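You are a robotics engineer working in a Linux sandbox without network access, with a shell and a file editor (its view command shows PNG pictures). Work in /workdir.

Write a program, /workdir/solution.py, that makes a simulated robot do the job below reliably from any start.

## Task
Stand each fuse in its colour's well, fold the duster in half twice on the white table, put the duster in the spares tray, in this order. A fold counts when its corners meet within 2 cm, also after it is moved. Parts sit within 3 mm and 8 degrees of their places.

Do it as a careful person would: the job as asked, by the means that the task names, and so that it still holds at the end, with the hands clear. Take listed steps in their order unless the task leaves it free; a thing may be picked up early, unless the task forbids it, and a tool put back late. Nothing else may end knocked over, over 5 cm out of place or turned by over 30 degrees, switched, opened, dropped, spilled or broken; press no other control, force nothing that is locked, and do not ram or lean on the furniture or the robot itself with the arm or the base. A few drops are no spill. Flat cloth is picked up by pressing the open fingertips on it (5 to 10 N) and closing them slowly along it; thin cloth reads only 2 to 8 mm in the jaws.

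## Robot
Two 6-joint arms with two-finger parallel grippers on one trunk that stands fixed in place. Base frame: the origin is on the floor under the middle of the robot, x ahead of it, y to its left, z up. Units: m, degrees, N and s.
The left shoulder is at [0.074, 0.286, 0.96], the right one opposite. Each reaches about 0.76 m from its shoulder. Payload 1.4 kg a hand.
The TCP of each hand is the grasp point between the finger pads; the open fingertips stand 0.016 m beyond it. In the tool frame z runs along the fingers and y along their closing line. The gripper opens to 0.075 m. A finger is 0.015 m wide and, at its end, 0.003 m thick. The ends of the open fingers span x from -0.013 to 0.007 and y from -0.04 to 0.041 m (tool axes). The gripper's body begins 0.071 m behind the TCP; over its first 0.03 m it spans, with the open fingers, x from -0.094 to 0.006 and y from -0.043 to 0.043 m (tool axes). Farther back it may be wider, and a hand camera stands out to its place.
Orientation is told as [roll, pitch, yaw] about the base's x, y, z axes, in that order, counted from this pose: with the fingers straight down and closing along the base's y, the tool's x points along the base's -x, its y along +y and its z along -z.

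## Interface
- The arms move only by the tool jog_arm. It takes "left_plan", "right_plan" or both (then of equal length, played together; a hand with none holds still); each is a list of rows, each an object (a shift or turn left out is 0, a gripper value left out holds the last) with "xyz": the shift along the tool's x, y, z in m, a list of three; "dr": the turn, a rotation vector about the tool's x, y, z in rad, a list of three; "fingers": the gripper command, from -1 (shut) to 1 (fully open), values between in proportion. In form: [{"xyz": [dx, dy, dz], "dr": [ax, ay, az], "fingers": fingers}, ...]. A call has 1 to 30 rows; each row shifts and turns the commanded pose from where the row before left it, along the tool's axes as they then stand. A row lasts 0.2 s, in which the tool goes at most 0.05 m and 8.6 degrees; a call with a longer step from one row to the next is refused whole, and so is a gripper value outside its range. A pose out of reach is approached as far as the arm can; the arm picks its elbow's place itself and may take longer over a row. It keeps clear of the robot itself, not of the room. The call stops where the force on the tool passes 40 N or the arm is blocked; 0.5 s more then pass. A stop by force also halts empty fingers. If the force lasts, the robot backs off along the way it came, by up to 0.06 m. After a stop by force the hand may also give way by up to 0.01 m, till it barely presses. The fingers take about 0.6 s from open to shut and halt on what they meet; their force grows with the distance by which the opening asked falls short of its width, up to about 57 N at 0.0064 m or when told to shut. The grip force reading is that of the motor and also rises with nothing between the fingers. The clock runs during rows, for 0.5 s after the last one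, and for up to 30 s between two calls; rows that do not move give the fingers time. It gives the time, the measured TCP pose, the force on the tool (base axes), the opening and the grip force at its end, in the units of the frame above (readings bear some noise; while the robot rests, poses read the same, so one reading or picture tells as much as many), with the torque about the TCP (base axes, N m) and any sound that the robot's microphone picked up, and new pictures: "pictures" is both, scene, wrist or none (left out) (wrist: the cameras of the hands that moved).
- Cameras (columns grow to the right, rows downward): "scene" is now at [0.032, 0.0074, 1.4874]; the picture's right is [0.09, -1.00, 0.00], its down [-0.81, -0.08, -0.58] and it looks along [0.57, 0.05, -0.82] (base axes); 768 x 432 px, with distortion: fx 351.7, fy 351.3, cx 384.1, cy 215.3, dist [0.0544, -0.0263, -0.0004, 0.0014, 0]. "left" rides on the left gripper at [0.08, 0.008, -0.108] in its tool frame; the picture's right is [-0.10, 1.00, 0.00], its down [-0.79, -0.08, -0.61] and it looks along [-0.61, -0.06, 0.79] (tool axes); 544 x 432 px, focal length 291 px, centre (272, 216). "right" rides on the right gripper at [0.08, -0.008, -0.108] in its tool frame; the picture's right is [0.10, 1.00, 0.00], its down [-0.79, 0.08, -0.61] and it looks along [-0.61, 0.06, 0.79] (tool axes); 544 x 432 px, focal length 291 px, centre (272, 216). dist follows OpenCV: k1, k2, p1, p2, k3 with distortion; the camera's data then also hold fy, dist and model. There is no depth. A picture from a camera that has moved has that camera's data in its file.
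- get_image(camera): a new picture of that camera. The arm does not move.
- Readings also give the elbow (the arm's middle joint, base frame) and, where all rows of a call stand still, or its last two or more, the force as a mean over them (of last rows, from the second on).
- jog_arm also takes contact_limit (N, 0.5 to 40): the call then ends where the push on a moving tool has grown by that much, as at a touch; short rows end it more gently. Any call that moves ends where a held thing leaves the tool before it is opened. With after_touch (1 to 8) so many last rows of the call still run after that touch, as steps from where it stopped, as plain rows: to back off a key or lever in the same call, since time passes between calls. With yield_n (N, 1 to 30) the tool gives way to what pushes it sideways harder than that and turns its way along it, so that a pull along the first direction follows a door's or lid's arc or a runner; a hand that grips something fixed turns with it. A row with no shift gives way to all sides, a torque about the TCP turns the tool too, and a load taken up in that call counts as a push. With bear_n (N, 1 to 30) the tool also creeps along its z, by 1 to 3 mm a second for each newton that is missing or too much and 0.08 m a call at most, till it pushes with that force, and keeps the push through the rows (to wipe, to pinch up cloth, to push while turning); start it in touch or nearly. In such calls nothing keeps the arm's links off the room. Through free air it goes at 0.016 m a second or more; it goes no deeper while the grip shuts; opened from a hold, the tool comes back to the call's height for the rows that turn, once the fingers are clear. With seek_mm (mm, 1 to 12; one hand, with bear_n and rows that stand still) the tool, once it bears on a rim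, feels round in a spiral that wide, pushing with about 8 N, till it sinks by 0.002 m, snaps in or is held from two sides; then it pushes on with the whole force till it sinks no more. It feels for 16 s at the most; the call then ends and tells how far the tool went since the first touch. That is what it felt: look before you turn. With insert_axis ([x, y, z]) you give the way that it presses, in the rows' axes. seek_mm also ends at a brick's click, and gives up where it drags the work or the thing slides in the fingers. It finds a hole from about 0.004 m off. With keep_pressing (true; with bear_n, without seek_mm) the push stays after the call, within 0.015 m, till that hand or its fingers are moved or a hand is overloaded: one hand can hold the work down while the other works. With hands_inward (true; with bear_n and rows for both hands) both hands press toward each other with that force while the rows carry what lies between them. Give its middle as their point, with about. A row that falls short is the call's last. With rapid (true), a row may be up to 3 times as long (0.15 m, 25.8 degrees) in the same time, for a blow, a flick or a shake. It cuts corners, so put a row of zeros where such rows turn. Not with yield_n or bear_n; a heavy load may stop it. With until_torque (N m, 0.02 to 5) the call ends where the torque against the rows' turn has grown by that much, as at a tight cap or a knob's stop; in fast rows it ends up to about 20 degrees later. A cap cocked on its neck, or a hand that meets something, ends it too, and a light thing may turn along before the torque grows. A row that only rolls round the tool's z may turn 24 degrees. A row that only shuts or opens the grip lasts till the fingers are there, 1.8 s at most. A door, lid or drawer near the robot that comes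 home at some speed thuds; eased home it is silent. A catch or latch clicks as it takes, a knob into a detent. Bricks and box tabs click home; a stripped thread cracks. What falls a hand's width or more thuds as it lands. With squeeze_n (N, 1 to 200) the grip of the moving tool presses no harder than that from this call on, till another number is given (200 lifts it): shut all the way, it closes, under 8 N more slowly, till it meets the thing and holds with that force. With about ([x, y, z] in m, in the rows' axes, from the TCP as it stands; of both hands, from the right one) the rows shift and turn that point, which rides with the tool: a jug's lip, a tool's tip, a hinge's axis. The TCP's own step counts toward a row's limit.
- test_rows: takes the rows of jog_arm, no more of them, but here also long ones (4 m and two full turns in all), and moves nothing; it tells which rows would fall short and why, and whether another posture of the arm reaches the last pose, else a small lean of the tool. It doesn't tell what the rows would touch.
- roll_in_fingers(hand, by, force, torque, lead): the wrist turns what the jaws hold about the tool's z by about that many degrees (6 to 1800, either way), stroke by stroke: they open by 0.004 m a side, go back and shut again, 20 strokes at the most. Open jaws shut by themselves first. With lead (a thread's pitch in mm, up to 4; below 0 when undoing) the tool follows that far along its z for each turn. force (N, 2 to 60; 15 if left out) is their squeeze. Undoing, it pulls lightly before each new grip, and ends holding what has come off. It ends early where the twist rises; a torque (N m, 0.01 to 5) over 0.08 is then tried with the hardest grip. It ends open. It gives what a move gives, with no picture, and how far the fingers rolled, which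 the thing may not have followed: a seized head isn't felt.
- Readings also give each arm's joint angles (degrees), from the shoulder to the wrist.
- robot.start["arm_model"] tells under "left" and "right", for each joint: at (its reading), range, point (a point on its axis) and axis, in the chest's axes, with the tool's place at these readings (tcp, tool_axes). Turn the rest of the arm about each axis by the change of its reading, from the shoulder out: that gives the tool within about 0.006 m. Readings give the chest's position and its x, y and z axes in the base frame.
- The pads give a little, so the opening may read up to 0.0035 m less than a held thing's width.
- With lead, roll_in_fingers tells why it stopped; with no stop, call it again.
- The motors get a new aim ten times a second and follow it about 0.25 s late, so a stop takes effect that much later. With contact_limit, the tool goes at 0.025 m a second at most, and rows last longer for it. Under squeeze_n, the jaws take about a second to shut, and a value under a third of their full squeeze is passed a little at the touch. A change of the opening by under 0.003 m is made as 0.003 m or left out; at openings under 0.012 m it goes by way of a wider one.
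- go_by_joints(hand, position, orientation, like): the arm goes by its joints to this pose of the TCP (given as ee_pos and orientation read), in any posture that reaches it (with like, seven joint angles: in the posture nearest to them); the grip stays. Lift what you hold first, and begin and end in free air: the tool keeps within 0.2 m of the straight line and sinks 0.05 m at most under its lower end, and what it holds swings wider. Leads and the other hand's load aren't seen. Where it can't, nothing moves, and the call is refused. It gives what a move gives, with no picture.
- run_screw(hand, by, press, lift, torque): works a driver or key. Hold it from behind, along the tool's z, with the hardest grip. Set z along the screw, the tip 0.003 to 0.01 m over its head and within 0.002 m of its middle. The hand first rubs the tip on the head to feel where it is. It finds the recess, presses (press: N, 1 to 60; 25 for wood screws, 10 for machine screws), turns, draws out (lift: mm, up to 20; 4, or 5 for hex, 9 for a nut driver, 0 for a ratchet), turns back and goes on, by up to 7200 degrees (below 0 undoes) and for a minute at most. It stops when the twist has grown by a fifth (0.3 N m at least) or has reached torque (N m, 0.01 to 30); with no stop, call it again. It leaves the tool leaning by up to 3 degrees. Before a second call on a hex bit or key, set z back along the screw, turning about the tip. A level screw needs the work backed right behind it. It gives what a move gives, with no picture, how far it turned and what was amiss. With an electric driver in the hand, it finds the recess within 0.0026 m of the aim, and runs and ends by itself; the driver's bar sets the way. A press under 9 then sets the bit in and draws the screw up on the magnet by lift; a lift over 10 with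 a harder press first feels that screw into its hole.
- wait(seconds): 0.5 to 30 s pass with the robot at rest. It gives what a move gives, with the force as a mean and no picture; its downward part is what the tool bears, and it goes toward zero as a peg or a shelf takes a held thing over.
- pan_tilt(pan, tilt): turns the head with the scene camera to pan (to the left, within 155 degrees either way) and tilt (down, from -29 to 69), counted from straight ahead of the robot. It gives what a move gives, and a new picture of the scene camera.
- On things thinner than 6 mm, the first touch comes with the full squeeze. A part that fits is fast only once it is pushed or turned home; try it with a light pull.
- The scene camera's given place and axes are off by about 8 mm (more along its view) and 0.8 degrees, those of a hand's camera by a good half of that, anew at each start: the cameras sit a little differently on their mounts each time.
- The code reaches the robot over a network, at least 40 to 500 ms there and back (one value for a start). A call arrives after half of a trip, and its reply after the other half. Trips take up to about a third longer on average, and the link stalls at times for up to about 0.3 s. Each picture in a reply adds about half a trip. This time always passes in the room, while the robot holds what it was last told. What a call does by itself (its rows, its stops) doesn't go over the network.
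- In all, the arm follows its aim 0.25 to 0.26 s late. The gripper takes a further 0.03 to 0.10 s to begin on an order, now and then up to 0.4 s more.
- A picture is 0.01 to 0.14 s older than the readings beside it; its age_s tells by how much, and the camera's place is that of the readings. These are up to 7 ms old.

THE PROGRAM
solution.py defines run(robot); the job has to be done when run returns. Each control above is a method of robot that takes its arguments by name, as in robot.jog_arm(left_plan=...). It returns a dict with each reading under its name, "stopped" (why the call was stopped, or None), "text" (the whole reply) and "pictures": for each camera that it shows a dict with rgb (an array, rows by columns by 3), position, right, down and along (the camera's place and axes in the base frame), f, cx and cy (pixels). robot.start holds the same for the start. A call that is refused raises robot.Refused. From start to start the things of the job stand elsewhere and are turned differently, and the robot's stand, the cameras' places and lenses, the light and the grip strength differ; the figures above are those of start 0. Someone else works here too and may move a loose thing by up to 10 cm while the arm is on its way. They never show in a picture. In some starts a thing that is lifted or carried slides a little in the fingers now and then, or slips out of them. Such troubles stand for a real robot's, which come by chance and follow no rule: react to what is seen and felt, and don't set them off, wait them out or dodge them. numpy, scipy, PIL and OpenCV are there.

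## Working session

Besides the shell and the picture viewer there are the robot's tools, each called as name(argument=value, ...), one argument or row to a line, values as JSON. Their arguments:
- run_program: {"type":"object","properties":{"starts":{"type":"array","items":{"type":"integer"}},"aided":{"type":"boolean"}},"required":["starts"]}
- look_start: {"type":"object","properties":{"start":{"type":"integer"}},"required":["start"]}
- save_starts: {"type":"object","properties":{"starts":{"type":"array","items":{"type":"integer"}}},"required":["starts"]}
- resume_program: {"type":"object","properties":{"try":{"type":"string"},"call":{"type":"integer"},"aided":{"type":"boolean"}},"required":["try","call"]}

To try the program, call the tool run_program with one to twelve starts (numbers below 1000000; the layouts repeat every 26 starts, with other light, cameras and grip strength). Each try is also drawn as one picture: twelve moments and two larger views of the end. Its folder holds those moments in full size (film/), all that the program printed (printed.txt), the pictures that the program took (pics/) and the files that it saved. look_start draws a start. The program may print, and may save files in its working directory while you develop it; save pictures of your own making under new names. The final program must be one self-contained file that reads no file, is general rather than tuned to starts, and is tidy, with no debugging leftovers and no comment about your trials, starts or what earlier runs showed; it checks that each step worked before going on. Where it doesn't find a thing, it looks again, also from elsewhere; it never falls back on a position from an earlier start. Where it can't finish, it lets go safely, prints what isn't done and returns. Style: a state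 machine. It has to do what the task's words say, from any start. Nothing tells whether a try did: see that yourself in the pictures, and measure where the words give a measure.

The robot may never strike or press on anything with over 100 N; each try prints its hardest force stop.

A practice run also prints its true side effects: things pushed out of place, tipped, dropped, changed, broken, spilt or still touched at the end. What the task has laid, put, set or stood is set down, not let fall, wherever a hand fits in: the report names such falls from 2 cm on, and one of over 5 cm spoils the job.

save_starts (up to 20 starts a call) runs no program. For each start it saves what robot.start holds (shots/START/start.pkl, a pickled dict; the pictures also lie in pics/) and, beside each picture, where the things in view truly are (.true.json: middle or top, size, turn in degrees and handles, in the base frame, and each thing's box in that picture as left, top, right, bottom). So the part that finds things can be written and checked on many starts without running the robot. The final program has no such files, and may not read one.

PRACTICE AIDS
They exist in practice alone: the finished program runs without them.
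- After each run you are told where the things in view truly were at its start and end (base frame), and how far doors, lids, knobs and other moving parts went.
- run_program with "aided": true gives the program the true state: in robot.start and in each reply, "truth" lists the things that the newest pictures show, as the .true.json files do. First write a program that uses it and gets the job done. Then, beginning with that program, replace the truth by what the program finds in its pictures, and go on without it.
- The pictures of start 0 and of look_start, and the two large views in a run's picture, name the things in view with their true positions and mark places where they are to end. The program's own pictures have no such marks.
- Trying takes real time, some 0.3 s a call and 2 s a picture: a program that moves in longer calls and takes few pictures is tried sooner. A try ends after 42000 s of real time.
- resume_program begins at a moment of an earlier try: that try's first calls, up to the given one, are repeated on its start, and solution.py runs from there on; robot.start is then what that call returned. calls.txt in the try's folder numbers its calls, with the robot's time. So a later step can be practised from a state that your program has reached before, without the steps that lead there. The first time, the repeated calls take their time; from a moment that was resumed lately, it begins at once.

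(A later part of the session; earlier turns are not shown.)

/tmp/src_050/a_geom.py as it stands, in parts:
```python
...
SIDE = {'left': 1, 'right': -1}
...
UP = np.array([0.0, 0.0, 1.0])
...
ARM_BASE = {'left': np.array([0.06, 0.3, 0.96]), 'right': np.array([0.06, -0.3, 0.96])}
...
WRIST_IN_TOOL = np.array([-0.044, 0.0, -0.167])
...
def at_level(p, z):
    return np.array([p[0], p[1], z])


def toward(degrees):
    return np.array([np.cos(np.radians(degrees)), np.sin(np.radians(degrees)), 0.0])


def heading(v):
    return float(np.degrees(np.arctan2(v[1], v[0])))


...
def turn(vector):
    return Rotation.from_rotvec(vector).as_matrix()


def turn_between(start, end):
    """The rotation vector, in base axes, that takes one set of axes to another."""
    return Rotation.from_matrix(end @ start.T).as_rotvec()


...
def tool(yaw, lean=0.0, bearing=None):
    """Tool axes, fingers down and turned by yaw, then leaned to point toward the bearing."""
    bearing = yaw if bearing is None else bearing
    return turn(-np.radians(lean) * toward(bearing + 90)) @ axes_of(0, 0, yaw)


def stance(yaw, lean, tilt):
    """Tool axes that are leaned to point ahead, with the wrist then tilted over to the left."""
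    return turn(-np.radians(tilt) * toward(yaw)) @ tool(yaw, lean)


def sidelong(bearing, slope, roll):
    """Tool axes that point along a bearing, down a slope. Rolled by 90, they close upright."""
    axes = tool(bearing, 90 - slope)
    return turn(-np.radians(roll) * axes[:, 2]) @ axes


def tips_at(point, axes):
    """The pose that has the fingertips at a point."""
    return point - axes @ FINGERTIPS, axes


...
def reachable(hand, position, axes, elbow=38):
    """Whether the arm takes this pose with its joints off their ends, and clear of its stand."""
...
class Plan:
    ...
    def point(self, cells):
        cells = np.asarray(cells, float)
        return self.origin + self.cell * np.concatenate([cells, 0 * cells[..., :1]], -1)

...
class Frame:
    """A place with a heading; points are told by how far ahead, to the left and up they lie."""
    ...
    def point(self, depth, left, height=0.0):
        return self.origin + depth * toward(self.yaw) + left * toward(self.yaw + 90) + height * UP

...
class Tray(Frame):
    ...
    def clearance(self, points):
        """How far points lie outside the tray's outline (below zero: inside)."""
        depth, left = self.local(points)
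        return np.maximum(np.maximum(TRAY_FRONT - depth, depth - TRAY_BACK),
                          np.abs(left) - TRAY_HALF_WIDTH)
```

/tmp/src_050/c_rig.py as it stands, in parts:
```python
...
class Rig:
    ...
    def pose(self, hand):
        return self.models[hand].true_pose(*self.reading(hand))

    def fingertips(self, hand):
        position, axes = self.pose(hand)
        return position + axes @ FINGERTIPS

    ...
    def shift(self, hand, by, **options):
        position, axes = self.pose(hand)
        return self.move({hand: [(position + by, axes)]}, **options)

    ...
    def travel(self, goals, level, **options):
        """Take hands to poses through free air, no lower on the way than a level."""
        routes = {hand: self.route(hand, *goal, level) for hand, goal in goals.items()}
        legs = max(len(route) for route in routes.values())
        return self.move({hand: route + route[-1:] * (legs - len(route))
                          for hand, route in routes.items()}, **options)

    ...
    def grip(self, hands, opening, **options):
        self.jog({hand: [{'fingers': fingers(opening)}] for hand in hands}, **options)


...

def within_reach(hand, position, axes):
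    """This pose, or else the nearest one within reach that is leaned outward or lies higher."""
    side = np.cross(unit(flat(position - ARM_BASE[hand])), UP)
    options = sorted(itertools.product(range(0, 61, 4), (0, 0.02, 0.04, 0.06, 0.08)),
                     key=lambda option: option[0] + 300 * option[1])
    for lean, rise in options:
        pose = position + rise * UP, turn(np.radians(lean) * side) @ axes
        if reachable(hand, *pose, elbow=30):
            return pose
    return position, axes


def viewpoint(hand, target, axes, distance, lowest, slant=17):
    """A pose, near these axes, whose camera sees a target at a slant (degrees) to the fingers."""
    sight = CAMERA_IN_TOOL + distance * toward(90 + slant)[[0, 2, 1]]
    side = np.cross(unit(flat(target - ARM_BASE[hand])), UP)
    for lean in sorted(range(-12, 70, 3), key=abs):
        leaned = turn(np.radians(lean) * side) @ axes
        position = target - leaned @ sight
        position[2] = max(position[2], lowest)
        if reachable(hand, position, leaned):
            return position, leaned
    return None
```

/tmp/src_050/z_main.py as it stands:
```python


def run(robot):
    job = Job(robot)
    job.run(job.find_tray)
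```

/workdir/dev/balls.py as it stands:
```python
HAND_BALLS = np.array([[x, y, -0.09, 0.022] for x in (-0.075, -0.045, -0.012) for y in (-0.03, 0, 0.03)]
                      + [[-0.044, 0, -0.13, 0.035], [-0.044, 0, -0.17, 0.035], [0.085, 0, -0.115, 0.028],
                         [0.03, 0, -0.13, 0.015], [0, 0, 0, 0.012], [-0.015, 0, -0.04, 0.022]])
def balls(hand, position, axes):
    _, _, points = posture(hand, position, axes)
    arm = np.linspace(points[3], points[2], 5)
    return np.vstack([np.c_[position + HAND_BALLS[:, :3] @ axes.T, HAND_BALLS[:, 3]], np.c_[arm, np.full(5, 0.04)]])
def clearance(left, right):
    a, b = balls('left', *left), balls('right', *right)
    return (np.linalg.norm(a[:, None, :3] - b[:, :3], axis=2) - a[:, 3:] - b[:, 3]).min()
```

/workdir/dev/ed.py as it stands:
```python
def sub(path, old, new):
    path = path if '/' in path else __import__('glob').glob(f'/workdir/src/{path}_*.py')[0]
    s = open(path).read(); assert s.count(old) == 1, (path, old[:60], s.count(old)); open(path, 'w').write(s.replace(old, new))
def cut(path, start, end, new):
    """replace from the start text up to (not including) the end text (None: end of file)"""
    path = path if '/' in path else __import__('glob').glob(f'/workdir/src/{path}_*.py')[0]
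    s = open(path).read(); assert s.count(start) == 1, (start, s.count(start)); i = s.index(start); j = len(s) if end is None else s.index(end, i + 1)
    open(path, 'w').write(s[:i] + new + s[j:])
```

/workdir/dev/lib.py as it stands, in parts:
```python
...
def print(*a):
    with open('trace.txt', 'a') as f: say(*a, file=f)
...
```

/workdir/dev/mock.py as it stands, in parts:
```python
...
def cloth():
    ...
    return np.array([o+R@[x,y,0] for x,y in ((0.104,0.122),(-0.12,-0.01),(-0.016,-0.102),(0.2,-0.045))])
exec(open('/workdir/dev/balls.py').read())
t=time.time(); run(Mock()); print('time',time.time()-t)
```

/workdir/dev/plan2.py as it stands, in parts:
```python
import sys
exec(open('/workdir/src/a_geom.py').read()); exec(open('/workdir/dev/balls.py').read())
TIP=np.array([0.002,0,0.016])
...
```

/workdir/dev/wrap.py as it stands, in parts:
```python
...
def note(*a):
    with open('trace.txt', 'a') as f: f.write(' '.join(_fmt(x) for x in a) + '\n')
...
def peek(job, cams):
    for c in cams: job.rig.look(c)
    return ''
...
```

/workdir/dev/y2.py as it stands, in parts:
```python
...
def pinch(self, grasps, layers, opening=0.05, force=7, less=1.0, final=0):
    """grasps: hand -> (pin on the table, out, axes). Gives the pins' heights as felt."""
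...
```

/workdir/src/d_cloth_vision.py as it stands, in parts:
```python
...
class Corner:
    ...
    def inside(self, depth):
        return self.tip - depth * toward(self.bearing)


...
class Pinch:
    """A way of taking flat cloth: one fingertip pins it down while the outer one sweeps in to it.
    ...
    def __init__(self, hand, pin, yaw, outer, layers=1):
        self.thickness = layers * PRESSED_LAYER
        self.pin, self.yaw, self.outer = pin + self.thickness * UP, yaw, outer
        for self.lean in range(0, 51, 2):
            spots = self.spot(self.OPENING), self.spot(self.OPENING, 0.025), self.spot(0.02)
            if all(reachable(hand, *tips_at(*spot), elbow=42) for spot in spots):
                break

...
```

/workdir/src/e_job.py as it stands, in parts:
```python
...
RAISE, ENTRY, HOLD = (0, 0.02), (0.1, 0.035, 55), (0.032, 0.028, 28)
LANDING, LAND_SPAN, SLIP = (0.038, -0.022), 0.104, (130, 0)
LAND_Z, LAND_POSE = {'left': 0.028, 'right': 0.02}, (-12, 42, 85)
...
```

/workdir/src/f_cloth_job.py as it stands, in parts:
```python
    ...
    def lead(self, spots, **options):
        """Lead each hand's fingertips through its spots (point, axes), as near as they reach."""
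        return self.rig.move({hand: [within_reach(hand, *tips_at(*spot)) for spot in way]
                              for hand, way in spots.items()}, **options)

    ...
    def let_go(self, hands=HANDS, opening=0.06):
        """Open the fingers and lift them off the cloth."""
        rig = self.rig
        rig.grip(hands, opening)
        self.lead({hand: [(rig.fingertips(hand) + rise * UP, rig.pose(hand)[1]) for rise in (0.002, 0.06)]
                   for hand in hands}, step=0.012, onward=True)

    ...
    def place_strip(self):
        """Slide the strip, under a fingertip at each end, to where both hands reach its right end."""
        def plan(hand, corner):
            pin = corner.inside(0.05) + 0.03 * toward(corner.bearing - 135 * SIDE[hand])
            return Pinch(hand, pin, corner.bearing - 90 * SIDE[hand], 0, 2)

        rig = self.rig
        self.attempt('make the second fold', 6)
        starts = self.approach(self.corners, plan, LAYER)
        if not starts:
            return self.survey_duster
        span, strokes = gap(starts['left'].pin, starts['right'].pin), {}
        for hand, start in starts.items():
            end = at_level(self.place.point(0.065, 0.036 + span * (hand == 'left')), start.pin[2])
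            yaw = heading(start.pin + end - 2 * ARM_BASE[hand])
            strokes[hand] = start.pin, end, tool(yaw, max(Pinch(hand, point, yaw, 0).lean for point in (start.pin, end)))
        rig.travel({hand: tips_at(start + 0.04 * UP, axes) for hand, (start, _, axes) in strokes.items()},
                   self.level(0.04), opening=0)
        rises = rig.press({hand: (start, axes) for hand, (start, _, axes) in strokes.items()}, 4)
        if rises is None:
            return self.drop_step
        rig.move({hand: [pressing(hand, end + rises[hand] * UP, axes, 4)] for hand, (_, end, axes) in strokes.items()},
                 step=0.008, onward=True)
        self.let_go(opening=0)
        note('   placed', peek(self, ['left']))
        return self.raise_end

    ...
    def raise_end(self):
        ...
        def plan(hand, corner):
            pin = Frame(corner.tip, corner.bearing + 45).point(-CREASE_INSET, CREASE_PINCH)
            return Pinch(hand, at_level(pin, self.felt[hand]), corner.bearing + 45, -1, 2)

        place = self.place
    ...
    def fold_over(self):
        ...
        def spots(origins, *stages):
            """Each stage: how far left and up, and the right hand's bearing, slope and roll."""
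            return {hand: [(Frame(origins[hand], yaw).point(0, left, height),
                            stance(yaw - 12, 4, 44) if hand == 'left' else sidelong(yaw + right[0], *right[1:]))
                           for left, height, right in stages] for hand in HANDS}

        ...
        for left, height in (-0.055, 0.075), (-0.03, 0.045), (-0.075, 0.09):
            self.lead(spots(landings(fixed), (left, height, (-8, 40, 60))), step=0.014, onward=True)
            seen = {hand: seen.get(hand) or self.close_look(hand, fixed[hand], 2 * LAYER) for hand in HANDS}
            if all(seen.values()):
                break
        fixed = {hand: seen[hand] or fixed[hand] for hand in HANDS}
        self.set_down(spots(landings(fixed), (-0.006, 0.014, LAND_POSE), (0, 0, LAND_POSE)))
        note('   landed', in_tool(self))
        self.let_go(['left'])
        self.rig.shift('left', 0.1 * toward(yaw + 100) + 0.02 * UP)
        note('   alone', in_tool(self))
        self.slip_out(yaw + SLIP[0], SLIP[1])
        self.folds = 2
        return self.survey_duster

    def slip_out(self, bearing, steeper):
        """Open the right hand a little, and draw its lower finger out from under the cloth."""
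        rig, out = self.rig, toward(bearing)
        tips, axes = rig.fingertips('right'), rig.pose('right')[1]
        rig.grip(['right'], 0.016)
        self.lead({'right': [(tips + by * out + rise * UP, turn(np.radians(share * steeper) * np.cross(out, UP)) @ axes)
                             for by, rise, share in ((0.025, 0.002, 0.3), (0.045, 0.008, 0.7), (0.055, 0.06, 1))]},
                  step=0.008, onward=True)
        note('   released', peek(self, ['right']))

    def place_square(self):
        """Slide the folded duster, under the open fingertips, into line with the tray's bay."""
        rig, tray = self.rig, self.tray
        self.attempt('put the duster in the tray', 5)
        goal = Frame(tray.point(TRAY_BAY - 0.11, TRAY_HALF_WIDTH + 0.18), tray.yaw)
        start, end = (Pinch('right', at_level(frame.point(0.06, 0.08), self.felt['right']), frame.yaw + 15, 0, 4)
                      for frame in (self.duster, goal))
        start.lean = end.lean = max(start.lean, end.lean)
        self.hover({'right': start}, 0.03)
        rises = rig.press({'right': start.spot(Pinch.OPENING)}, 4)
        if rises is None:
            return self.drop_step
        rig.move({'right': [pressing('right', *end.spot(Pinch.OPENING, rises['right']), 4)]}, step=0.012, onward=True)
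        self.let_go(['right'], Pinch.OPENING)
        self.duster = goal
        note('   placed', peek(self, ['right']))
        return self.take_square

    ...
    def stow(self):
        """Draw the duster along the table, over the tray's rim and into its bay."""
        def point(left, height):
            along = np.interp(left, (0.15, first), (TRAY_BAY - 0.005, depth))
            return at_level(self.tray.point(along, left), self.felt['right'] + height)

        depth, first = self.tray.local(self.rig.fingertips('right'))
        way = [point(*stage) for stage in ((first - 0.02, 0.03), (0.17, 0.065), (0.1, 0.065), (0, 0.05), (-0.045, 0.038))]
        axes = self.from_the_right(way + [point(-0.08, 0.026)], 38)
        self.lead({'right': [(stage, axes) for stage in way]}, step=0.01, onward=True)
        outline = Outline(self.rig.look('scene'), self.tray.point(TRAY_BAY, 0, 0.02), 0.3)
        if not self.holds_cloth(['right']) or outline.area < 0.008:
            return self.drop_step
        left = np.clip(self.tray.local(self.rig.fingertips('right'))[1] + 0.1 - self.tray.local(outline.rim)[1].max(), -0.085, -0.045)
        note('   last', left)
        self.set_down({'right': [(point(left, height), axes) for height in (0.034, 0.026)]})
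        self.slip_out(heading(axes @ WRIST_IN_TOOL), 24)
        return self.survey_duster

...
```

```bash
cd /workdir/dev && python - <<'E'
from ed import *
sub('d',"reachable(hand, *tips_at(*spot), elbow=42)","reachable(hand, *tips_at(*spot), elbow=30)")
sub('f',"""pin = corner.inside(0.05) + 0.03 * toward(corner.bearing - 135 * SIDE[hand])
            return Pinch(hand, pin, corner.bearing - 90 * SIDE[hand], 0, 2)""","return Pinch(hand, corner.inside(0.05), corner.bearing - 90 * SIDE[hand], 0, 2)")
cut('f',"        for hand, start in starts.items():\n            end =","        rig.travel({hand: tips_at(start + 0.04","""        for hand, pinch in starts.items():
            start = pinch.pin + 0.03 * toward(pinch.yaw - 45 * SIDE[hand])
            end = at_level(self.place.point(0.065, 0.036 + span * (hand == 'left')), start[2])
            yaw = heading(start + end - 2 * ARM_BASE[hand])
            strokes[hand] = start, end, tool(yaw, max(Pinch(hand, point, yaw, 0).lean for point in (start, end)) + 6 * (hand == 'right'))
""")
sub('f',"""            return Pinch(hand, at_level(pin, self.felt[hand]), corner.bearing + 45, -1, 2)
""","""            pinch = Pinch(hand, at_level(pin, self.felt[hand]), corner.bearing + 45, -1, 2)
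            pinch.lean += 6
            return pinch
""")
E
cat > /tmp/cl.py <<'E'
exec(open('/workdir/src/a_geom.py').read()); exec(open('/workdir/dev/balls.py').read())
src=open('/workdir/src/c_rig.py').read(); exec(src[src.index('def within_reach'):src.index('def viewpoint')])
yaw=15
for R in ([.405,.18,.7607],):
  L=Frame(R,yaw).point(.104,-.018,.008)
  for dy,lean,tilt in itertools.product((-12,-20,-28),(-4,4,12),(35,45,55)):
    out=[]
    for left,h,r in ((-0.12,0.12,(-4,38,30)),(-0.055,.075,(-8,40,60)),(-0.03,.045,(-8,40,60)),(0,0,(-12,42,85))):
        r0=tips_at(Frame(R,yaw).point(0,left,h),sidelong(yaw+r[0],*r[1:])); rp=within_reach('right',*r0)
        l0=tips_at(Frame(L,yaw).point(0,left,h),stance(yaw+dy,lean,tilt)); lp=within_reach('left',*l0)
        out.append((round(1e3*clearance(lp,rp)),round(np.degrees(np.linalg.norm(turn_between(l0[1],lp[1])))),round(np.degrees(np.linalg.norm(turn_between(r0[1],rp[1]))))))
    if min(o[0] for o in out)>25: print(dy,lean,tilt,out)
E
python /tmp/cl.py
```

```text
-12 -4 35 [(33, 12, 0), (32, 0, 0), (32, 0, 0), (39, 0, 0)]
-12 -4 45 [(47, 8, 0), (42, 0, 0), (42, 0, 0), (40, 0, 0)]
-12 -4 55 [(61, 4, 0), (55, 0, 0), (55, 0, 0), (46, 0, 0)]
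-12 4 55 [(43, 0, 0), (38, 0, 0), (38, 0, 0), (27, 0, 0)]
-20 -4 35 [(46, 16, 0), (39, 8, 0), (42, 4, 0), (52, 0, 0)]
-20 -4 45 [(63, 16, 0), (56, 8, 0), (57, 4, 0), (52, 4, 0)]
-20 -4 55 [(81, 16, 0), (73, 12, 0), (73, 8, 0), (61, 8, 0)]
-20 4 35 [(34, 8, 0), (28, 0, 0), (28, 0, 0), (31, 0, 0)]
-20 4 45 [(48, 4, 0), (42, 0, 0), (42, 0, 0), (36, 0, 0)]
-20 4 55 [(61, 0, 0), (57, 0, 0), (57, 0, 0), (46, 0, 0)]
-20 12 55 [(45, 0, 0), (39, 0, 0), (39, 0, 0), (28, 0, 0)]
-28 -4 35 [(59, 24, 0), (52, 12, 0), (51, 12, 0), (53, 8, 0)]
-28 -4 45 [(80, 24, 0), (71, 16, 0), (70, 12, 0), (61, 12, 0)]
-28 -4 55 [(93, 28, 0), (77, 20, 0), (87, 20, 0), (76, 16, 0)]
-28 4 35 [(48, 12, 0), (42, 4, 0), (44, 0, 0), (45, 0, 0)]
-28 4 45 [(65, 12, 0), (58, 4, 0), (59, 0, 0), (54, 0, 0)]
-28 4 55 [(82, 12, 0), (74, 8, 0), (75, 4, 0), (63, 4, 0)]
-28 12 35 [(36, 4, 0), (30, 0, 0), (30, 0, 0), (26, 0, 0)]
-28 12 45 [(50, 0, 0), (45, 0, 0), (45, 0, 0), (36, 0, 0)]
-28 12 55 [(63, 0, 0), (58, 0, 0), (58, 0, 0), (47, 0, 0)]
```

```bash
cd /workdir/dev && python - <<'E'
from ed import *
sub('f',"stance(yaw - 12, 4, 44)","stance(yaw - 14, -2, 45)")
sub('f',"""        self.let_go(['left'])
        self.rig.shift('left', 0.1 * toward(yaw + 100) + 0.02 * UP)
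""","""        self.slip_out('left', yaw + 90, 0.026)
        self.rig.shift('left', 0.06 * toward(yaw + 100) + 0.02 * UP)
""")
sub('f',"self.slip_out(yaw + SLIP[0], SLIP[1])","self.slip_out('right', yaw + SLIP, 0.016)")
sub('f',"self.slip_out(heading(axes @ WRIST_IN_TOOL), 24)","self.slip_out('right', heading(axes @ WRIST_IN_TOOL), 0.022, 24)")
sub('e',"0.104, (130, 0)","0.104, 130")
cut('f',"    def slip_out(self, bearing","    def place_square",'''    def slip_out(self, hand, bearing, opening, steeper=0):
        """Open a hand a little, and draw its lower finger out from under the cloth."""
        rig, out = self.rig, toward(bearing)
        tips, axes = rig.fingertips(hand), rig.pose(hand)[1]
        rig.grip([hand], opening)
        self.lead({hand: [(tips + by * out + rise * UP, turn(np.radians(share * steeper) * np.cross(out, UP)) @ axes)
                          for by, rise, share in ((0.025, 0.002, 0.3), (0.045, 0.008, 0.7), (0.055, 0.06, 1))]},
                  step=0.008, onward=True)
        note('   released', peek(self, [hand]))

''')
E
cd .. && python dev/build.py extra=w1 && for s in 1 23; do V=0 python dev/mock.py $s c 2>&1 | tail -3; sed -n '/place_strip/,$p' /tmp/mock/trace.txt | grep -E "^#|unreach|CLEAR|Trace|Error|by " | cut -c1-130 | awk '{k=$1 $2; if(k!=p||$1!="unreachable")printf "%s |", $0; p=k}' | tail -32; done
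```

```text
1788 lines
The job is done.
time 6.362809896469116
#73 t=148 place_strip |#85 t=179 raise_end |   CLEARANCE 52 |   CLEARANCE 52 |   CLEARANCE 44 |   CLEARANCE 46 |   CLEARANCE 55 |#93 t=193 take_corners |   CLEARANCE 52 |   CLEARANCE 56 |#108 t=201 fold_over |   CLEARANCE 48 |   CLEARANCE 42 |   CLEARANCE 42 |   CLEARANCE 38 |   CLEARANCE 39 |   CLEARANCE 39 |   CLEARANCE 40 |#127 t=226 survey_duster |#130 t=234 place_square |#139 t=243 take_square |   by 60 |#152 t=252 stow |   by 45 |#161 t=265 survey_duster |#163 t=268 finish |The job is done.
time 6.167874336242676
#73 t=152 place_strip |#85 t=183 raise_end |   CLEARANCE 54 |   CLEARANCE 54 |   CLEARANCE 47 |   CLEARANCE 48 |   CLEARANCE 58 |#93 t=197 take_corners |   CLEARANCE 53 |   CLEARANCE 56 |#108 t=205 fold_over |   CLEARANCE 47 |   CLEARANCE 41 |   CLEARANCE 41 |   CLEARANCE 36 |   CLEARANCE 37 |   CLEARANCE 37 |   CLEARANCE 38 |#127 t=230 survey_duster |#130 t=237 place_square |#138 t=249 take_square |   by 60 |#151 t=258 stow |   by 30 |#160 t=271 survey_duster |#162 t=275 finish |
```

run_program(
  starts=[235,238,240,263,269,271,291,298,300],
  aided=true,
)

```text
start 235: the program ran to its end; ended at 319 s after 167 calls; force stops 0; side effects: none; picture: runs/051_start235/film.png
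truly, at the start (base frame, m): green spare fuse middle [0.307, -0.33, 0.769], turned -76.0 degrees; red spare fuse middle [0.301, -0.127, 0.769], turned -52.0 degrees; blue spare fuse middle [0.342, -0.467, 0.769], turned -68.0 degrees; yellow spare fuse middle [0.305, -0.232, 0.769], turned -93.0 degrees; white spare fuse middle [0.323, -0.42, 0.769], turned -92.0 degrees; duster middle [0.469, 0.184, 0.762], its own corners [[0.407, 0.269, 0.741], [0.392, 0.14, 0.768], [0.453, 0.082, 0.741], [0.573, 0.306, 0.741]], 29% lying open; white table top [0.533, -0.02, 0.74], turned -81.0 degrees; spares tray top [0.574, -0.318, 0.744], turned -81.0 degrees; spares tray middle [0.544, -0.322, 0.755], turned -81.0 degrees
truly, at the end (base frame, m): green spare fuse middle [0.307, -0.33, 0.769], turned -76.0 degrees; red spare fuse middle [0.301, -0.127, 0.769], turned -52.0 degrees; blue spare fuse middle [0.342, -0.467, 0.769], turned -68.0 degrees; yellow spare fuse middle [0.305, -0.232, 0.769], turned -93.0 degrees; white spare fuse middle [0.323, -0.42, 0.769], turned -92.0 degrees; duster middle [0.564, -0.313, 0.749], its own corners [[0.483, -0.228, 0.747], [0.468, -0.227, 0.745], [0.466, -0.229, 0.752], [0.481, -0.228, 0.745]], 26% lying open; white table top [0.533, -0.02, 0.74], turned -81.0 degrees; spares tray top [0.574, -0.318, 0.744], turned -81.0 degrees; spares tray middle [0.544, -0.322, 0.755], turned -81.0 degrees
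The job is done.

start 238: the program ran to its end; ended at 289 s after 166 calls; force stops 0; side effects: none; picture: runs/051_start238/film.png
truly, at the start (base frame, m): green spare fuse middle [0.323, -0.283, 0.769], turned -110.0 degrees; red spare fuse middle [0.284, -0.19, 0.769], turned -66.0 degrees; blue spare fuse middle [0.373, -0.461, 0.769], turned -56.0 degrees; yellow spare fuse middle [0.292, -0.111, 0.769], turned -104.0 degrees; white spare fuse middle [0.33, -0.337, 0.769], turned -80.0 degrees; duster middle [0.428, 0.215, 0.762], its own corners [[0.36, 0.296, 0.741], [0.353, 0.166, 0.768], [0.418, 0.112, 0.741], [0.524, 0.343, 0.741]], 29% lying open; white table top [0.504, 0.014, 0.74], turned -78.0 degrees; spares tray top [0.563, -0.28, 0.744], turned -78.0 degrees; spares tray middle [0.532, -0.286, 0.755], turned -78.0 degrees
truly, at the end (base frame, m): green spare fuse middle [0.323, -0.283, 0.769], turned -110.0 degrees; red spare fuse middle [0.284, -0.19, 0.769], turned -66.0 degrees; blue spare fuse middle [0.373, -0.461, 0.769], turned -56.0 degrees; yellow spare fuse middle [0.292, -0.111, 0.769], turned -104.0 degrees; white spare fuse middle [0.33, -0.337, 0.769], turned -80.0 degrees; duster middle [0.566, -0.271, 0.75], its own corners [[0.501, -0.174, 0.748], [0.483, -0.185, 0.745], [0.477, -0.182, 0.746], [0.5, -0.174, 0.747]], 26% lying open; white table top [0.504, 0.014, 0.74], turned -78.0 degrees; spares tray top [0.563, -0.28, 0.744], turned -78.0 degrees; spares tray middle [0.533, -0.287, 0.755], turned -78.0 degrees
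Not done: stand the fuses in their wells; fold the duster twice; put the duster in the tray

start 240: the program ran to its end; ended at 343 s after 170 calls; force stops 0; side effects: none; picture: runs/051_start240/film.png
truly, at the start (base frame, m): green spare fuse middle [0.244, -0.33, 0.769], turned -75.0 degrees; red spare fuse middle [0.279, -0.18, 0.769], turned -113.0 degrees; blue spare fuse middle [0.249, -0.452, 0.769], turned -67.0 degrees; yellow spare fuse middle [0.251, -0.22, 0.769], turned -80.0 degrees; white spare fuse middle [0.25, -0.405, 0.769], turned -85.0 degrees; duster middle [0.451, 0.155, 0.762], its own corners [[0.396, 0.244, 0.741], [0.37, 0.117, 0.768], [0.426, 0.054, 0.741], [0.565, 0.267, 0.741]], 29% lying open; white table top [0.497, -0.055, 0.74], turned -86.0 degrees; spares tray top [0.511, -0.355, 0.744], turned -86.0 degrees; spares tray middle [0.48, -0.357, 0.755], turned -86.0 degrees
truly, at the end (base frame, m): green spare fuse middle [0.244, -0.33, 0.769], turned -75.0 degrees; red spare fuse middle [0.279, -0.18, 0.769], turned -113.0 degrees; blue spare fuse middle [0.249, -0.452, 0.769], turned -67.0 degrees; yellow spare fuse middle [0.251, -0.22, 0.769], turned -80.0 degrees; white spare fuse middle [0.25, -0.405, 0.769], turned -85.0 degrees; duster middle [0.501, -0.36, 0.748], its own corners [[0.409, -0.276, 0.747], [0.4, -0.288, 0.745], [0.394, -0.287, 0.748], [0.411, -0.276, 0.745]], 27% lying open; white table top [0.497, -0.055, 0.74], turned -86.0 degrees; spares tray top [0.511, -0.355, 0.744], turned -86.0 degrees; spares tray middle [0.48, -0.357, 0.755], turned -86.0 degrees
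The job is done.

start 263: the program ran to its end; ended at 359 s after 171 calls; force stops 0; side effects: none; picture: runs/051_start263/film.png
truly, at the start (base frame, m): green spare fuse middle [0.298, -0.284, 0.769], turned -94.0 degrees; red spare fuse middle [0.269, -0.168, 0.769], turned -86.0 degrees; blue spare fuse middle [0.311, -0.423, 0.769], turned -100.0 degrees; yellow spare fuse middle [0.285, -0.218, 0.769], turned -92.0 degrees; white spare fuse middle [0.3, -0.333, 0.769], turned -75.0 degrees; duster middle [0.479, 0.199, 0.762], its own corners [[0.423, 0.288, 0.741], [0.398, 0.16, 0.768], [0.455, 0.098, 0.741], [0.592, 0.312, 0.741]], 29% lying open; white table top [0.527, -0.01, 0.74], turned -86.0 degrees; spares tray top [0.545, -0.31, 0.744], turned -86.0 degrees; spares tray middle [0.514, -0.312, 0.755], turned -86.0 degrees
truly, at the end (base frame, m): green spare fuse middle [0.298, -0.284, 0.769], turned -94.0 degrees; red spare fuse middle [0.269, -0.168, 0.769], turned -86.0 degrees; blue spare fuse middle [0.311, -0.423, 0.769], turned -100.0 degrees; yellow spare fuse middle [0.285, -0.218, 0.769], turned -92.0 degrees; white spare fuse middle [0.3, -0.333, 0.769], turned -75.0 degrees; duster middle [0.525, -0.31, 0.749], its own corners [[0.447, -0.22, 0.747], [0.432, -0.223, 0.745], [0.429, -0.223, 0.746], [0.445, -0.221, 0.745]], 27% lying open; white table top [0.527, -0.01, 0.74], turned -86.0 degrees; spares tray top [0.544, -0.318, 0.744], turned -87.0 degrees; spares tray middle [0.513, -0.319, 0.755], turned -87.0 degrees
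The job is done.

start 269: the program ran to its end; ended at 297 s after 169 calls; force stops 0; side effects: none; picture: runs/051_start269/film.png
truly, at the start (base frame, m): green spare fuse middle [0.271, -0.331, 0.769], turned -81.0 degrees; red spare fuse middle [0.283, -0.128, 0.769], turned -116.0 degrees; blue spare fuse middle [0.303, -0.453, 0.769], turned -103.0 degrees; yellow spare fuse middle [0.261, -0.198, 0.769], turned -113.0 degrees; white spare fuse middle [0.301, -0.408, 0.769], turned -74.0 degrees; duster middle [0.437, 0.182, 0.762], its own corners [[0.375, 0.267, 0.741], [0.359, 0.138, 0.768], [0.42, 0.08, 0.741], [0.541, 0.303, 0.741]], 29% lying open; white table top [0.5, -0.023, 0.74], turned -82.0 degrees; spares tray top [0.538, -0.321, 0.744], turned -82.0 degrees; spares tray middle [0.508, -0.325, 0.755], turned -82.0 degrees
truly, at the end (base frame, m): green spare fuse middle [0.271, -0.331, 0.769], turned -81.0 degrees; red spare fuse middle [0.283, -0.128, 0.769], turned -116.0 degrees; blue spare fuse middle [0.303, -0.453, 0.769], turned -103.0 degrees; yellow spare fuse middle [0.261, -0.198, 0.769], turned -113.0 degrees; white spare fuse middle [0.301, -0.408, 0.769], turned -74.0 degrees; duster middle [0.521, -0.319, 0.749], its own corners [[0.435, -0.234, 0.747], [0.422, -0.239, 0.745], [0.419, -0.238, 0.748], [0.439, -0.233, 0.745]], 26% lying open; white table top [0.5, -0.023, 0.74], turned -82.0 degrees; spares tray top [0.538, -0.321, 0.744], turned -82.0 degrees; spares tray middle [0.508, -0.326, 0.755], turned -82.0 degrees
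The job is done.

start 271: the program ran to its end; ended at 300 s after 168 calls; force stops 0; side effects: none; picture: runs/051_start271/film.png
truly, at the start (base frame, m): green spare fuse middle [0.34, -0.308, 0.769], turned -90.0 degrees; red spare fuse middle [0.375, -0.114, 0.769], turned -90.0 degrees; blue spare fuse middle [0.396, -0.472, 0.769], turned -76.0 degrees; yellow spare fuse middle [0.33, -0.229, 0.769], turned -88.0 degrees; white spare fuse middle [0.348, -0.383, 0.769], turned -77.0 degrees; duster middle [0.446, 0.207, 0.762], its own corners [[0.376, 0.285, 0.741], [0.373, 0.155, 0.768], [0.44, 0.104, 0.741], [0.538, 0.338, 0.741]], 29% lying open; white table top [0.529, 0.009, 0.74], turned -76.0 degrees; spares tray top [0.597, -0.283, 0.744], turned -76.0 degrees; spares tray middle [0.567, -0.291, 0.755], turned -76.0 degrees
truly, at the end (base frame, m): green spare fuse middle [0.34, -0.308, 0.769], turned -90.0 degrees; red spare fuse middle [0.375, -0.114, 0.769], turned -90.0 degrees; blue spare fuse middle [0.396, -0.472, 0.769], turned -76.0 degrees; yellow spare fuse middle [0.33, -0.229, 0.769], turned -88.0 degrees; white spare fuse middle [0.348, -0.383, 0.769], turned -77.0 degrees; duster middle [0.595, -0.27, 0.749], its own corners [[0.531, -0.174, 0.756], [0.514, -0.177, 0.771], [0.506, -0.182, 0.769], [0.534, -0.172, 0.755]], 27% lying open; white table top [0.529, 0.009, 0.74], turned -76.0 degrees; spares tray top [0.597, -0.284, 0.744], turned -76.0 degrees; spares tray middle [0.567, -0.291, 0.755], turned -76.0 degrees
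Not done: stand the fuses in their wells; fold the duster twice; put the duster in the tray

start 291: the program ran to its end; ended at 310 s after 168 calls; force stops 0; side effects: none; picture: runs/051_start291/film.png
truly, at the start (base frame, m): green spare fuse middle [0.278, -0.343, 0.769], turned -86.0 degrees; red spare fuse middle [0.401, -0.155, 0.769], turned -119.0 degrees; blue spare fuse middle [0.302, -0.462, 0.769], turned -82.0 degrees; yellow spare fuse middle [0.286, -0.249, 0.769], turned -69.0 degrees; white spare fuse middle [0.277, -0.414, 0.769], turned -82.0 degrees; duster middle [0.454, 0.16, 0.762], its own corners [[0.396, 0.248, 0.741], [0.374, 0.119, 0.768], [0.433, 0.059, 0.741], [0.563, 0.277, 0.741]], 29% lying open; white table top [0.508, -0.048, 0.74], turned -84.0 degrees; spares tray top [0.534, -0.346, 0.744], turned -84.0 degrees; spares tray middle [0.503, -0.35, 0.755], turned -84.0 degrees
truly, at the end (base frame, m): green spare fuse middle [0.278, -0.343, 0.769], turned -86.0 degrees; red spare fuse middle [0.401, -0.155, 0.769], turned -119.0 degrees; blue spare fuse middle [0.302, -0.462, 0.769], turned -82.0 degrees; yellow spare fuse middle [0.286, -0.249, 0.769], turned -69.0 degrees; white spare fuse middle [0.277, -0.414, 0.769], turned -82.0 degrees; duster middle [0.524, -0.338, 0.748], its own corners [[0.437, -0.25, 0.747], [0.435, -0.248, 0.748], [0.434, -0.252, 0.75], [0.438, -0.252, 0.745]], 25% lying open; white table top [0.508, -0.048, 0.74], turned -84.0 degrees; spares tray top [0.534, -0.347, 0.744], turned -84.0 degrees; spares tray middle [0.503, -0.35, 0.755], turned -84.0 degrees
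The job is done.

start 298: the program ran to its end; ended at 348 s after 168 calls; force stops 0; side effects: none; picture: runs/051_start298/film.png
truly, at the start (base frame, m): green spare fuse middle [0.278, -0.248, 0.769], turned -93.0 degrees; red spare fuse middle [0.289, -0.133, 0.769], turned -97.0 degrees; blue spare fuse middle [0.327, -0.425, 0.769], turned -71.0 degrees; yellow spare fuse middle [0.294, -0.201, 0.769], turned -89.0 degrees; white spare fuse middle [0.289, -0.311, 0.769], turned -88.0 degrees; duster middle [0.431, 0.251, 0.762], its own corners [[0.367, 0.334, 0.741], [0.355, 0.205, 0.768], [0.417, 0.148, 0.741], [0.533, 0.374, 0.741]], 29% lying open; white table top [0.499, 0.047, 0.74], turned -80.0 degrees; spares tray top [0.545, -0.249, 0.744], turned -80.0 degrees; spares tray middle [0.514, -0.254, 0.755], turned -80.0 degrees
truly, at the end (base frame, m): green spare fuse middle [0.278, -0.248, 0.769], turned -93.0 degrees; red spare fuse middle [0.289, -0.133, 0.769], turned -97.0 degrees; blue spare fuse middle [0.327, -0.425, 0.769], turned -71.0 degrees; yellow spare fuse middle [0.294, -0.201, 0.769], turned -89.0 degrees; white spare fuse middle [0.289, -0.311, 0.769], turned -88.0 degrees; duster middle [0.536, -0.247, 0.749], its own corners [[0.437, -0.174, 0.75], [0.446, -0.166, 0.749], [0.44, -0.167, 0.75], [0.439, -0.172, 0.748]], 25% lying open; white table top [0.499, 0.047, 0.74], turned -80.0 degrees; spares tray top [0.545, -0.25, 0.744], turned -80.0 degrees; spares tray middle [0.514, -0.255, 0.755], turned -80.0 degrees
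The job is done.

start 300: the program ran to its end; ended at 325 s after 173 calls; force stops 0; side effects: none; picture: runs/051_start300/film.png
truly, at the start (base frame, m): green spare fuse middle [0.334, -0.312, 0.769], turned -83.0 degrees; red spare fuse middle [0.346, -0.11, 0.769], turned -68.0 degrees; blue spare fuse middle [0.347, -0.473, 0.769], turned -62.0 degrees; yellow spare fuse middle [0.302, -0.183, 0.769], turned -58.0 degrees; white spare fuse middle [0.328, -0.248, 0.769], turned -64.0 degrees; duster middle [0.449, 0.201, 0.762], its own corners [[0.383, 0.283, 0.741], [0.373, 0.154, 0.768], [0.437, 0.098, 0.741], [0.548, 0.327, 0.741]], 29% lying open; white table top [0.521, -0.001, 0.74], turned -79.0 degrees; spares tray top [0.574, -0.296, 0.744], turned -79.0 degrees; spares tray middle [0.543, -0.302, 0.755], turned -79.0 degrees
truly, at the end (base frame, m): green spare fuse middle [0.334, -0.312, 0.769], turned -83.0 degrees; red spare fuse middle [0.346, -0.11, 0.769], turned -68.0 degrees; blue spare fuse middle [0.347, -0.473, 0.769], turned -62.0 degrees; yellow spare fuse middle [0.302, -0.183, 0.769], turned -58.0 degrees; white spare fuse middle [0.328, -0.248, 0.769], turned -64.0 degrees; duster middle [0.558, -0.304, 0.75], its own corners [[0.469, -0.222, 0.746], [0.451, -0.229, 0.745], [0.445, -0.256, 0.746], [0.489, -0.203, 0.745]], 28% lying open; white table top [0.521, -0.001, 0.74], turned -79.0 degrees; spares tray top [0.574, -0.297, 0.744], turned -79.0 degrees; spares tray middle [0.543, -0.302, 0.755], turned -79.0 degrees
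The job is done.
```

```bash
cd /workdir && python dev/sum.py 51; cat > dev/f2.sh <<'E'
#!/bin/bash
R=$(printf %03d $1)
for d in /workdir/runs/${R}_start*; do echo "== ${d##*start}"; sed -n '/take_corners/,/place_square/p' $d/trace.txt | grep -E "^   (end|slid|closed .r|landed|alone|arrive .left.*right)" | head -8 | sed -E 's/^ +//; s/end \[[^]]*\]/end/; s/slid \[[^]]*\]/slid/; s/\(\[.*//; s/(\.[0-9])[0-9]+/\1/g; s/rel tips//' | tr '\n' '|'; echo; done
E
chmod +x dev/f2.sh; dev/f2.sh 51
```

```text
235 heap 2.2/6.1 flat 1.8/1.3 STRIP 188x382 L(3,0,20) R(5,9,9) 6.3 2.5 !#131 
      SQ 196x189 0(0,3,2) 1(-16,10,0) 2(-17,8,8) top24 =20 3.1 
      SQ 191x193 0(2,-1,2) 1(-13,4,0) 2(-15,3,7) top39 =18
238 heap 1.9/2.2 flat 1.9/1.5 STRIP 189x384 L(-1,9,2) R(4,15,7) 6.7 2.2 !#116 
      SQ 195x192 0(0,6,1) 1(-14,-14,-1) 2(-18,-3,1) top34 =24 1.9 
      SQ 195x188 0(1,0,1) 1(-19,-6,-2) 2(-24,-2,-1) top28 =25
240 heap 4.2/4.2 flat 1.8/1.5 STRIP 190x379 L(0,1,14) R(9,9,9) 9.3 2.4 
      SQ 197x189 0(-1,2,2) 1(-10,-11,0) 2(-16,-8,3) top27 =18 4.2 
      SQ 199x194 0(-2,1,2) 1(-13,-9,0) 2(-19,-6,3) top28 =20
263 heap 2/3.7 flat 1.8/1.8 STRIP 192x389 L(-1,6,3) R(0,11,9) 6.4 2.4 !#122 !#130 !#135 
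      SQ 200x194 0(1,3,1) 1(-13,1,-1) 2(-17,3,0) top23 =17 6.2 
      SQ 196x198 0(2,0,2) 1(-13,1,0) 2(-16,2,1) top29 =18
269 heap 2.3/2.6 flat 1.7/1.7 STRIP 190x379 L(-6,3,1) R(3,14,8) 7.6 2.6 !#121 
      SQ 198x191 0(-5,3,2) 1(-20,-4,0) 2(-22,2,6) top21 =23 5.9 
      SQ 193x195 0(-4,0,2) 1(-18,-2,0) 2(-21,0,3) top31 =21
271 heap 1.9/6.4 flat 1.8/1.8 STRIP 191x383 L(-2,-1,3) R(2,6,9) 6.9 2.9 !#116 !#132 
      SQ 198x191 0(-1,-2,2) 1(-21,-7,0) 2(-26,-3,8) top23 =27 1.9 
      SQ 198x191 0(-3,-1,1) 1(-21,1,16) 2(-30,-2,14) top31 =33
291 heap 2.3/6.5 flat 1.9/1.9 STRIP 186x380 L(1,3,16) R(4,3,10) 7.2 2.7 
      SQ 190x190 0(-2,6,1) 1(-1,16,2) 2(-2,14,4) top23 =16 5.3 
      SQ 188x195 0(0,2,2) 1(-2,5,3) 2(-4,1,5) top38 =6
298 heap 2.5/2.2 flat 1.7/1.4 STRIP 189x379 L(6,-12,28) R(13,3,8) 5.9 2.5 !#123 !#133 
      SQ 192x189 0(-4,2,3) 1(6,16,-5) 2(0,21,-3) top24 =21 5 
      SQ 189x193 0(-2,-1,2) 1(8,4,1) 2(2,5,2) top35 =12
300 heap 2.4/2.6 flat 1.8/1.8 STRIP 185x375 L(-20,-14,24) R(8,6,9) 4.4 1.8 !#136 
      SQ 207x189 0(-19,-20,2) 1(-36,-25,0) 2(-33,-44,2) top25 =55 4 
      SQ 212x207 0(-24,-13,1) 1(-43,-15,0) 2(-56,-40,1) top33 =69
== 235
end seen-true [3 6 2]|slid seen-true [3 6 4] true-tip [-71 -40 -7]|slid seen-true [15 -0 -10] true-tip [-46 -23 5]|closed {right: (2.5, 0)}   [[-40 -12 12] [-46 -19 7]]|arrive {left: [-6.4 0.0 -3.3], right: [5.4 2.8 5.1]} |arrive {left: [-6.6 -0.0 -7.4], right: [4.1 1.9 -0.9]} |landed  [[-43 -12 14] [-40 -8 30]]|alone  [[-42 -11 9] [-43 -7 25]]|
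== 238
end seen-true [0 0 1]|slid seen-true [1 1 3] true-tip [-63 -28 -5]|slid seen-true [19 -11 -6] true-tip [-44 -19 1]|closed {right: (2.2, 0)}   [[-38 1 15] [-44 -9 13]]|arrive {left: [-4.7 0.1 2.3], right: [5.6 2.1 8.0]} |arrive {left: [-5.8 -1.0 -1.9], right: [3.6 2.2 0.3]} |landed  [[-41 -14 15] [-43 -3 25]]|alone  [[-41 -15 18] [-41 -3 30]]|
== 240
end seen-true [8 8 -5]|slid seen-true [7 8 -3] true-tip [-67 -40 7]|slid seen-true [9 15 -17] true-tip [-50 -25 21]|closed {right: (2.4, 0)}   [[-44 -12 20] [-54 -23 17]]|arrive {left: [-9.4 -1.6 0.0], right: [4.8 -1.4 2.0]} |arrive {left: [-9.3 -0.3 -6.4], right: [4.0 0.3 2.9]} |landed  [[-39 -13 14] [-44 -8 26]]|alone  [[-40 -12 11] [-44 -8 25]]|
== 263
end seen-true [2 -1 2]|slid seen-true [1 2 4] true-tip [-70 -26 -5]|slid seen-true [9 -2 0] true-tip [-46 -20 -4]|closed {right: (2.4, 0)}   [[-43 -5 14] [-49 -14 7]]|arrive {left: [-1.8 0.4 1.7], right: [5.6 2.5 4.6]} |landed  [[-42 -10 19] [-41 -2 29]]|alone  [[-42 -9 17] [-43 -2 27]]|
== 269
end seen-true [-10 6 -5]|slid seen-true [-12 7 -3] true-tip [-54 -42 2]|slid seen-true [1 -1 -19] true-tip [-35 -22 15]|closed {right: (2.6, 0)}   [[-29 -12 23] [-34 -24 20]]|arrive {left: [-1.9 1.7 2.0], right: [4.9 0.4 -0.1]} |arrive {left: [-2.6 2.1 -2.7], right: [1.8 -0.6 -4.2]} |landed  [[-30 -15 26] [-30 -6 37]]|alone  [[-30 -15 24] [-29 -6 37]]|
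== 271
end seen-true [3 -11 -12]|slid seen-true [1 -10 -10] true-tip [-58 -19 7]|slid seen-true [15 -26 -22] true-tip [-47 -5 14]|closed {right: (2.9, 0)}   [[-37 7 19] [-46 -5 11]]|arrive {left: [-15.0 0.8 -9.7], right: [7.9 -2.9 8.4]} |arrive {left: [-13.8 0.8 -13.5], right: [6.6 -2.2 5.6]} |landed  [[-41 -6 28] [-48 8 35]]|alone  [[-45 -3 24] [-52 8 31]]|
== 291
end seen-true [-11 9 -2]|slid seen-true [-10 12 0] true-tip [-65 -39 3]|slid seen-true [-2 14 -18] true-tip [-32 -24 19]|closed {right: (2.7, 0)}   [[-27 -20 20] [-31 -24 20]]|arrive {left: [-1.4 0.4 3.2], right: [2.9 1.9 2.9]} |arrive {left: [-4.4 0.4 -5.9], right: [1.7 3.7 1.9]} |landed  [[-21 -13 28] [-22 -6 31]]|alone  [[-21 -12 27] [-22 -7 31]]|
== 298
end seen-true [-12 3 3]|slid seen-true [-12 4 5] true-tip [-68 -33 -5]|slid seen-true [28 -15 -20] true-tip [-26 -20 18]|closed {right: (2.5, 0)}   [[-11 -18 9] [-27 -20 14]]|arrive {left: [-1.4 -1.2 0.0], right: [1.1 1.2 1.8]} |landed  [[-14 0 15] [-25 0 25]]|alone  [[-14 1 16] [-26 -1 26]]|
== 300
end seen-true [-8 4 -1]|slid seen-true [-9 6 1] true-tip [-46 -33 -4]|slid seen-true [-4 1 1] true-tip [-31 -25 -7]|closed {right: (1.8, 0)}   [[-28 -16 15] [-32 -33 -18]]|arrive {left: [-13.4 -0.9 -10.6], right: [7.4 0.7 7.1]} |arrive {left: [-13.5 -0.1 -11.8], right: [6.4 2.4 4.0]} |landed  [[-29 -1 29] [-4 -92 -10]]|alone  [[-29 -2 30] [-36 -23 25]]|
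```

```bash
cd /workdir && for d in runs/051_*; do echo "== $d"; grep -E " ! |^#.*(take_corners|fold_over|stow|take_square)|last|aimed|  by" $d/trace.txt | grep -v "held thing" | sed -n '/take_corners/,$p' | sed -E 's/hand out of reach, approached as far as the arm can//; s/the arm can.t take that pose from this posture;//' | cut -c1-110 | tr '\n' '|' | tr -s ' '; echo; done; python dev/at.py 51 'stow' -2,-1,1,2 4 0.6 100,0,640,432 238 271 263
```

```text
== runs/051_start235
#97 t=200 take_corners|#112 t=217 fold_over| aimed {left: [498.8 181.4 759.5], right: [401.7 186.3 765.2]} | #131 ! right : row 15 (row 15: the arm would meet the other arm; short by 0.006 m and 0.0 degrees)|#144 t=280 take_square| by 60|#156 t=296 stow| by 50| last -0.065| aimed {right: [576.8 -378.5 770]} |
== runs/051_start238
#98 t=188 take_corners|#112 t=202 fold_over| #116 ! right : row 6 (row 6: the arm would meet the other arm; short by 0.003 m and 1.0 degrees)| aimed {left: [495.5 182.8 766.4], right: [398.8 183 764]} |#144 t=254 take_square| by 60|#155 t=268 stow| by 50| last -0.07854| aimed {right: [569.5 -362.1 770.6]} |
== runs/051_start240
#101 t=216 take_corners|#114 t=232 fold_over| aimed {left: [480.6 195.6 761.6], right: [392.7 175.7 768.1]} |#146 t=299 take_square| by 60|#158 t=317 stow| by 60| last -0.05646| aimed {right: [511.4 -406.7 767.9]} |
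== runs/051_start263
#101 t=230 take_corners|#115 t=248 fold_over| #122 ! left : row 2 (row 2: the arm would meet the other arm; short by 0.006 m and 1.0 degrees)| aimed {left: [507.8 181.8 768.6], right: [406.4 185.1 767]} | #130 ! left : row 1 (row 1: short by 0.0 m and 5.0 degrees)| #135 ! right : row 14 (row 14: the arm would meet the other arm; short by 0.005 m and 0.0 degrees)|#148 t=314 take_square| by 60|#159 t=332 stow| by 60| last -0.06861| aimed {right: [544.8 -384 765.5]} |
== runs/051_start269
#100 t=191 take_corners|#114 t=205 fold_over| #121 ! left : row 3 (row 3: the arm would meet the other arm; short by 0.003 m and 0.0 degrees)| aimed {left: [506 174.2 760], right: [400.2 182.4 753.5]} |#146 t=261 take_square| by 60|#158 t=276 stow| by 55| last -0.06606| aimed {right: [534.2 -389 764.2]} |
== runs/051_start271
#98 t=197 take_corners|#112 t=210 fold_over| #116 ! right : row 5 (row 5: the arm would meet the other arm; short by 0.01 m and 3.0 degrees)| aimed {left: [511.4 170.9 749.7], right: [424.7 169.6 763.1]} | #132 ! right : row 10 (row 10: the arm would meet the robot's body; short by 0.007 m and 1.0 degrees)|#144 t=262 take_square| by 60|#156 t=277 stow| by 45| last -0.07182| aimed {right: [589.9 -372.3 755.9]} |
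== runs/051_start291
#100 t=198 take_corners|#113 t=213 fold_over| aimed {left: [514 182 757.2], right: [413.9 181.5 761.1]} |#145 t=271 take_square| by 60|#156 t=287 stow| by 55| last -0.06068| aimed {right: [534.7 -403.5 764.8]} |
== runs/051_start298
#100 t=222 take_corners|#114 t=242 fold_over| #123 ! right : row 3 (row 3: the arm would meet the other arm; short by 0.004 m and 2.0 degrees) the right f| aimed {left: [527.2 180.7 767.7], right: [421.3 189.4 764.9]} | #133 ! right : row 13 (row 13: the arm would meet the other arm; short by 0.005 m and 0.0 degrees)|#146 t=305 take_square| by 60|#157 t=323 stow| by 60| last -0.06446| aimed {right: [536.7 -316.7 769.3]} |
== runs/051_start300
#98 t=201 take_corners|#113 t=218 fold_over| aimed {left: [490.9 150.7 747.9], right: [406.7 143.9 764.2]} | #136 ! right : row 16 (row 16: the arm would meet the other arm; short by 0.008 m and 0.0 degrees)|#149 t=282 take_square| by 60|#161 t=299 stow| by 50| last -0.06396| aimed {right: [575.5 -359.3 761.2]} |
(777, 1296, 3)
```

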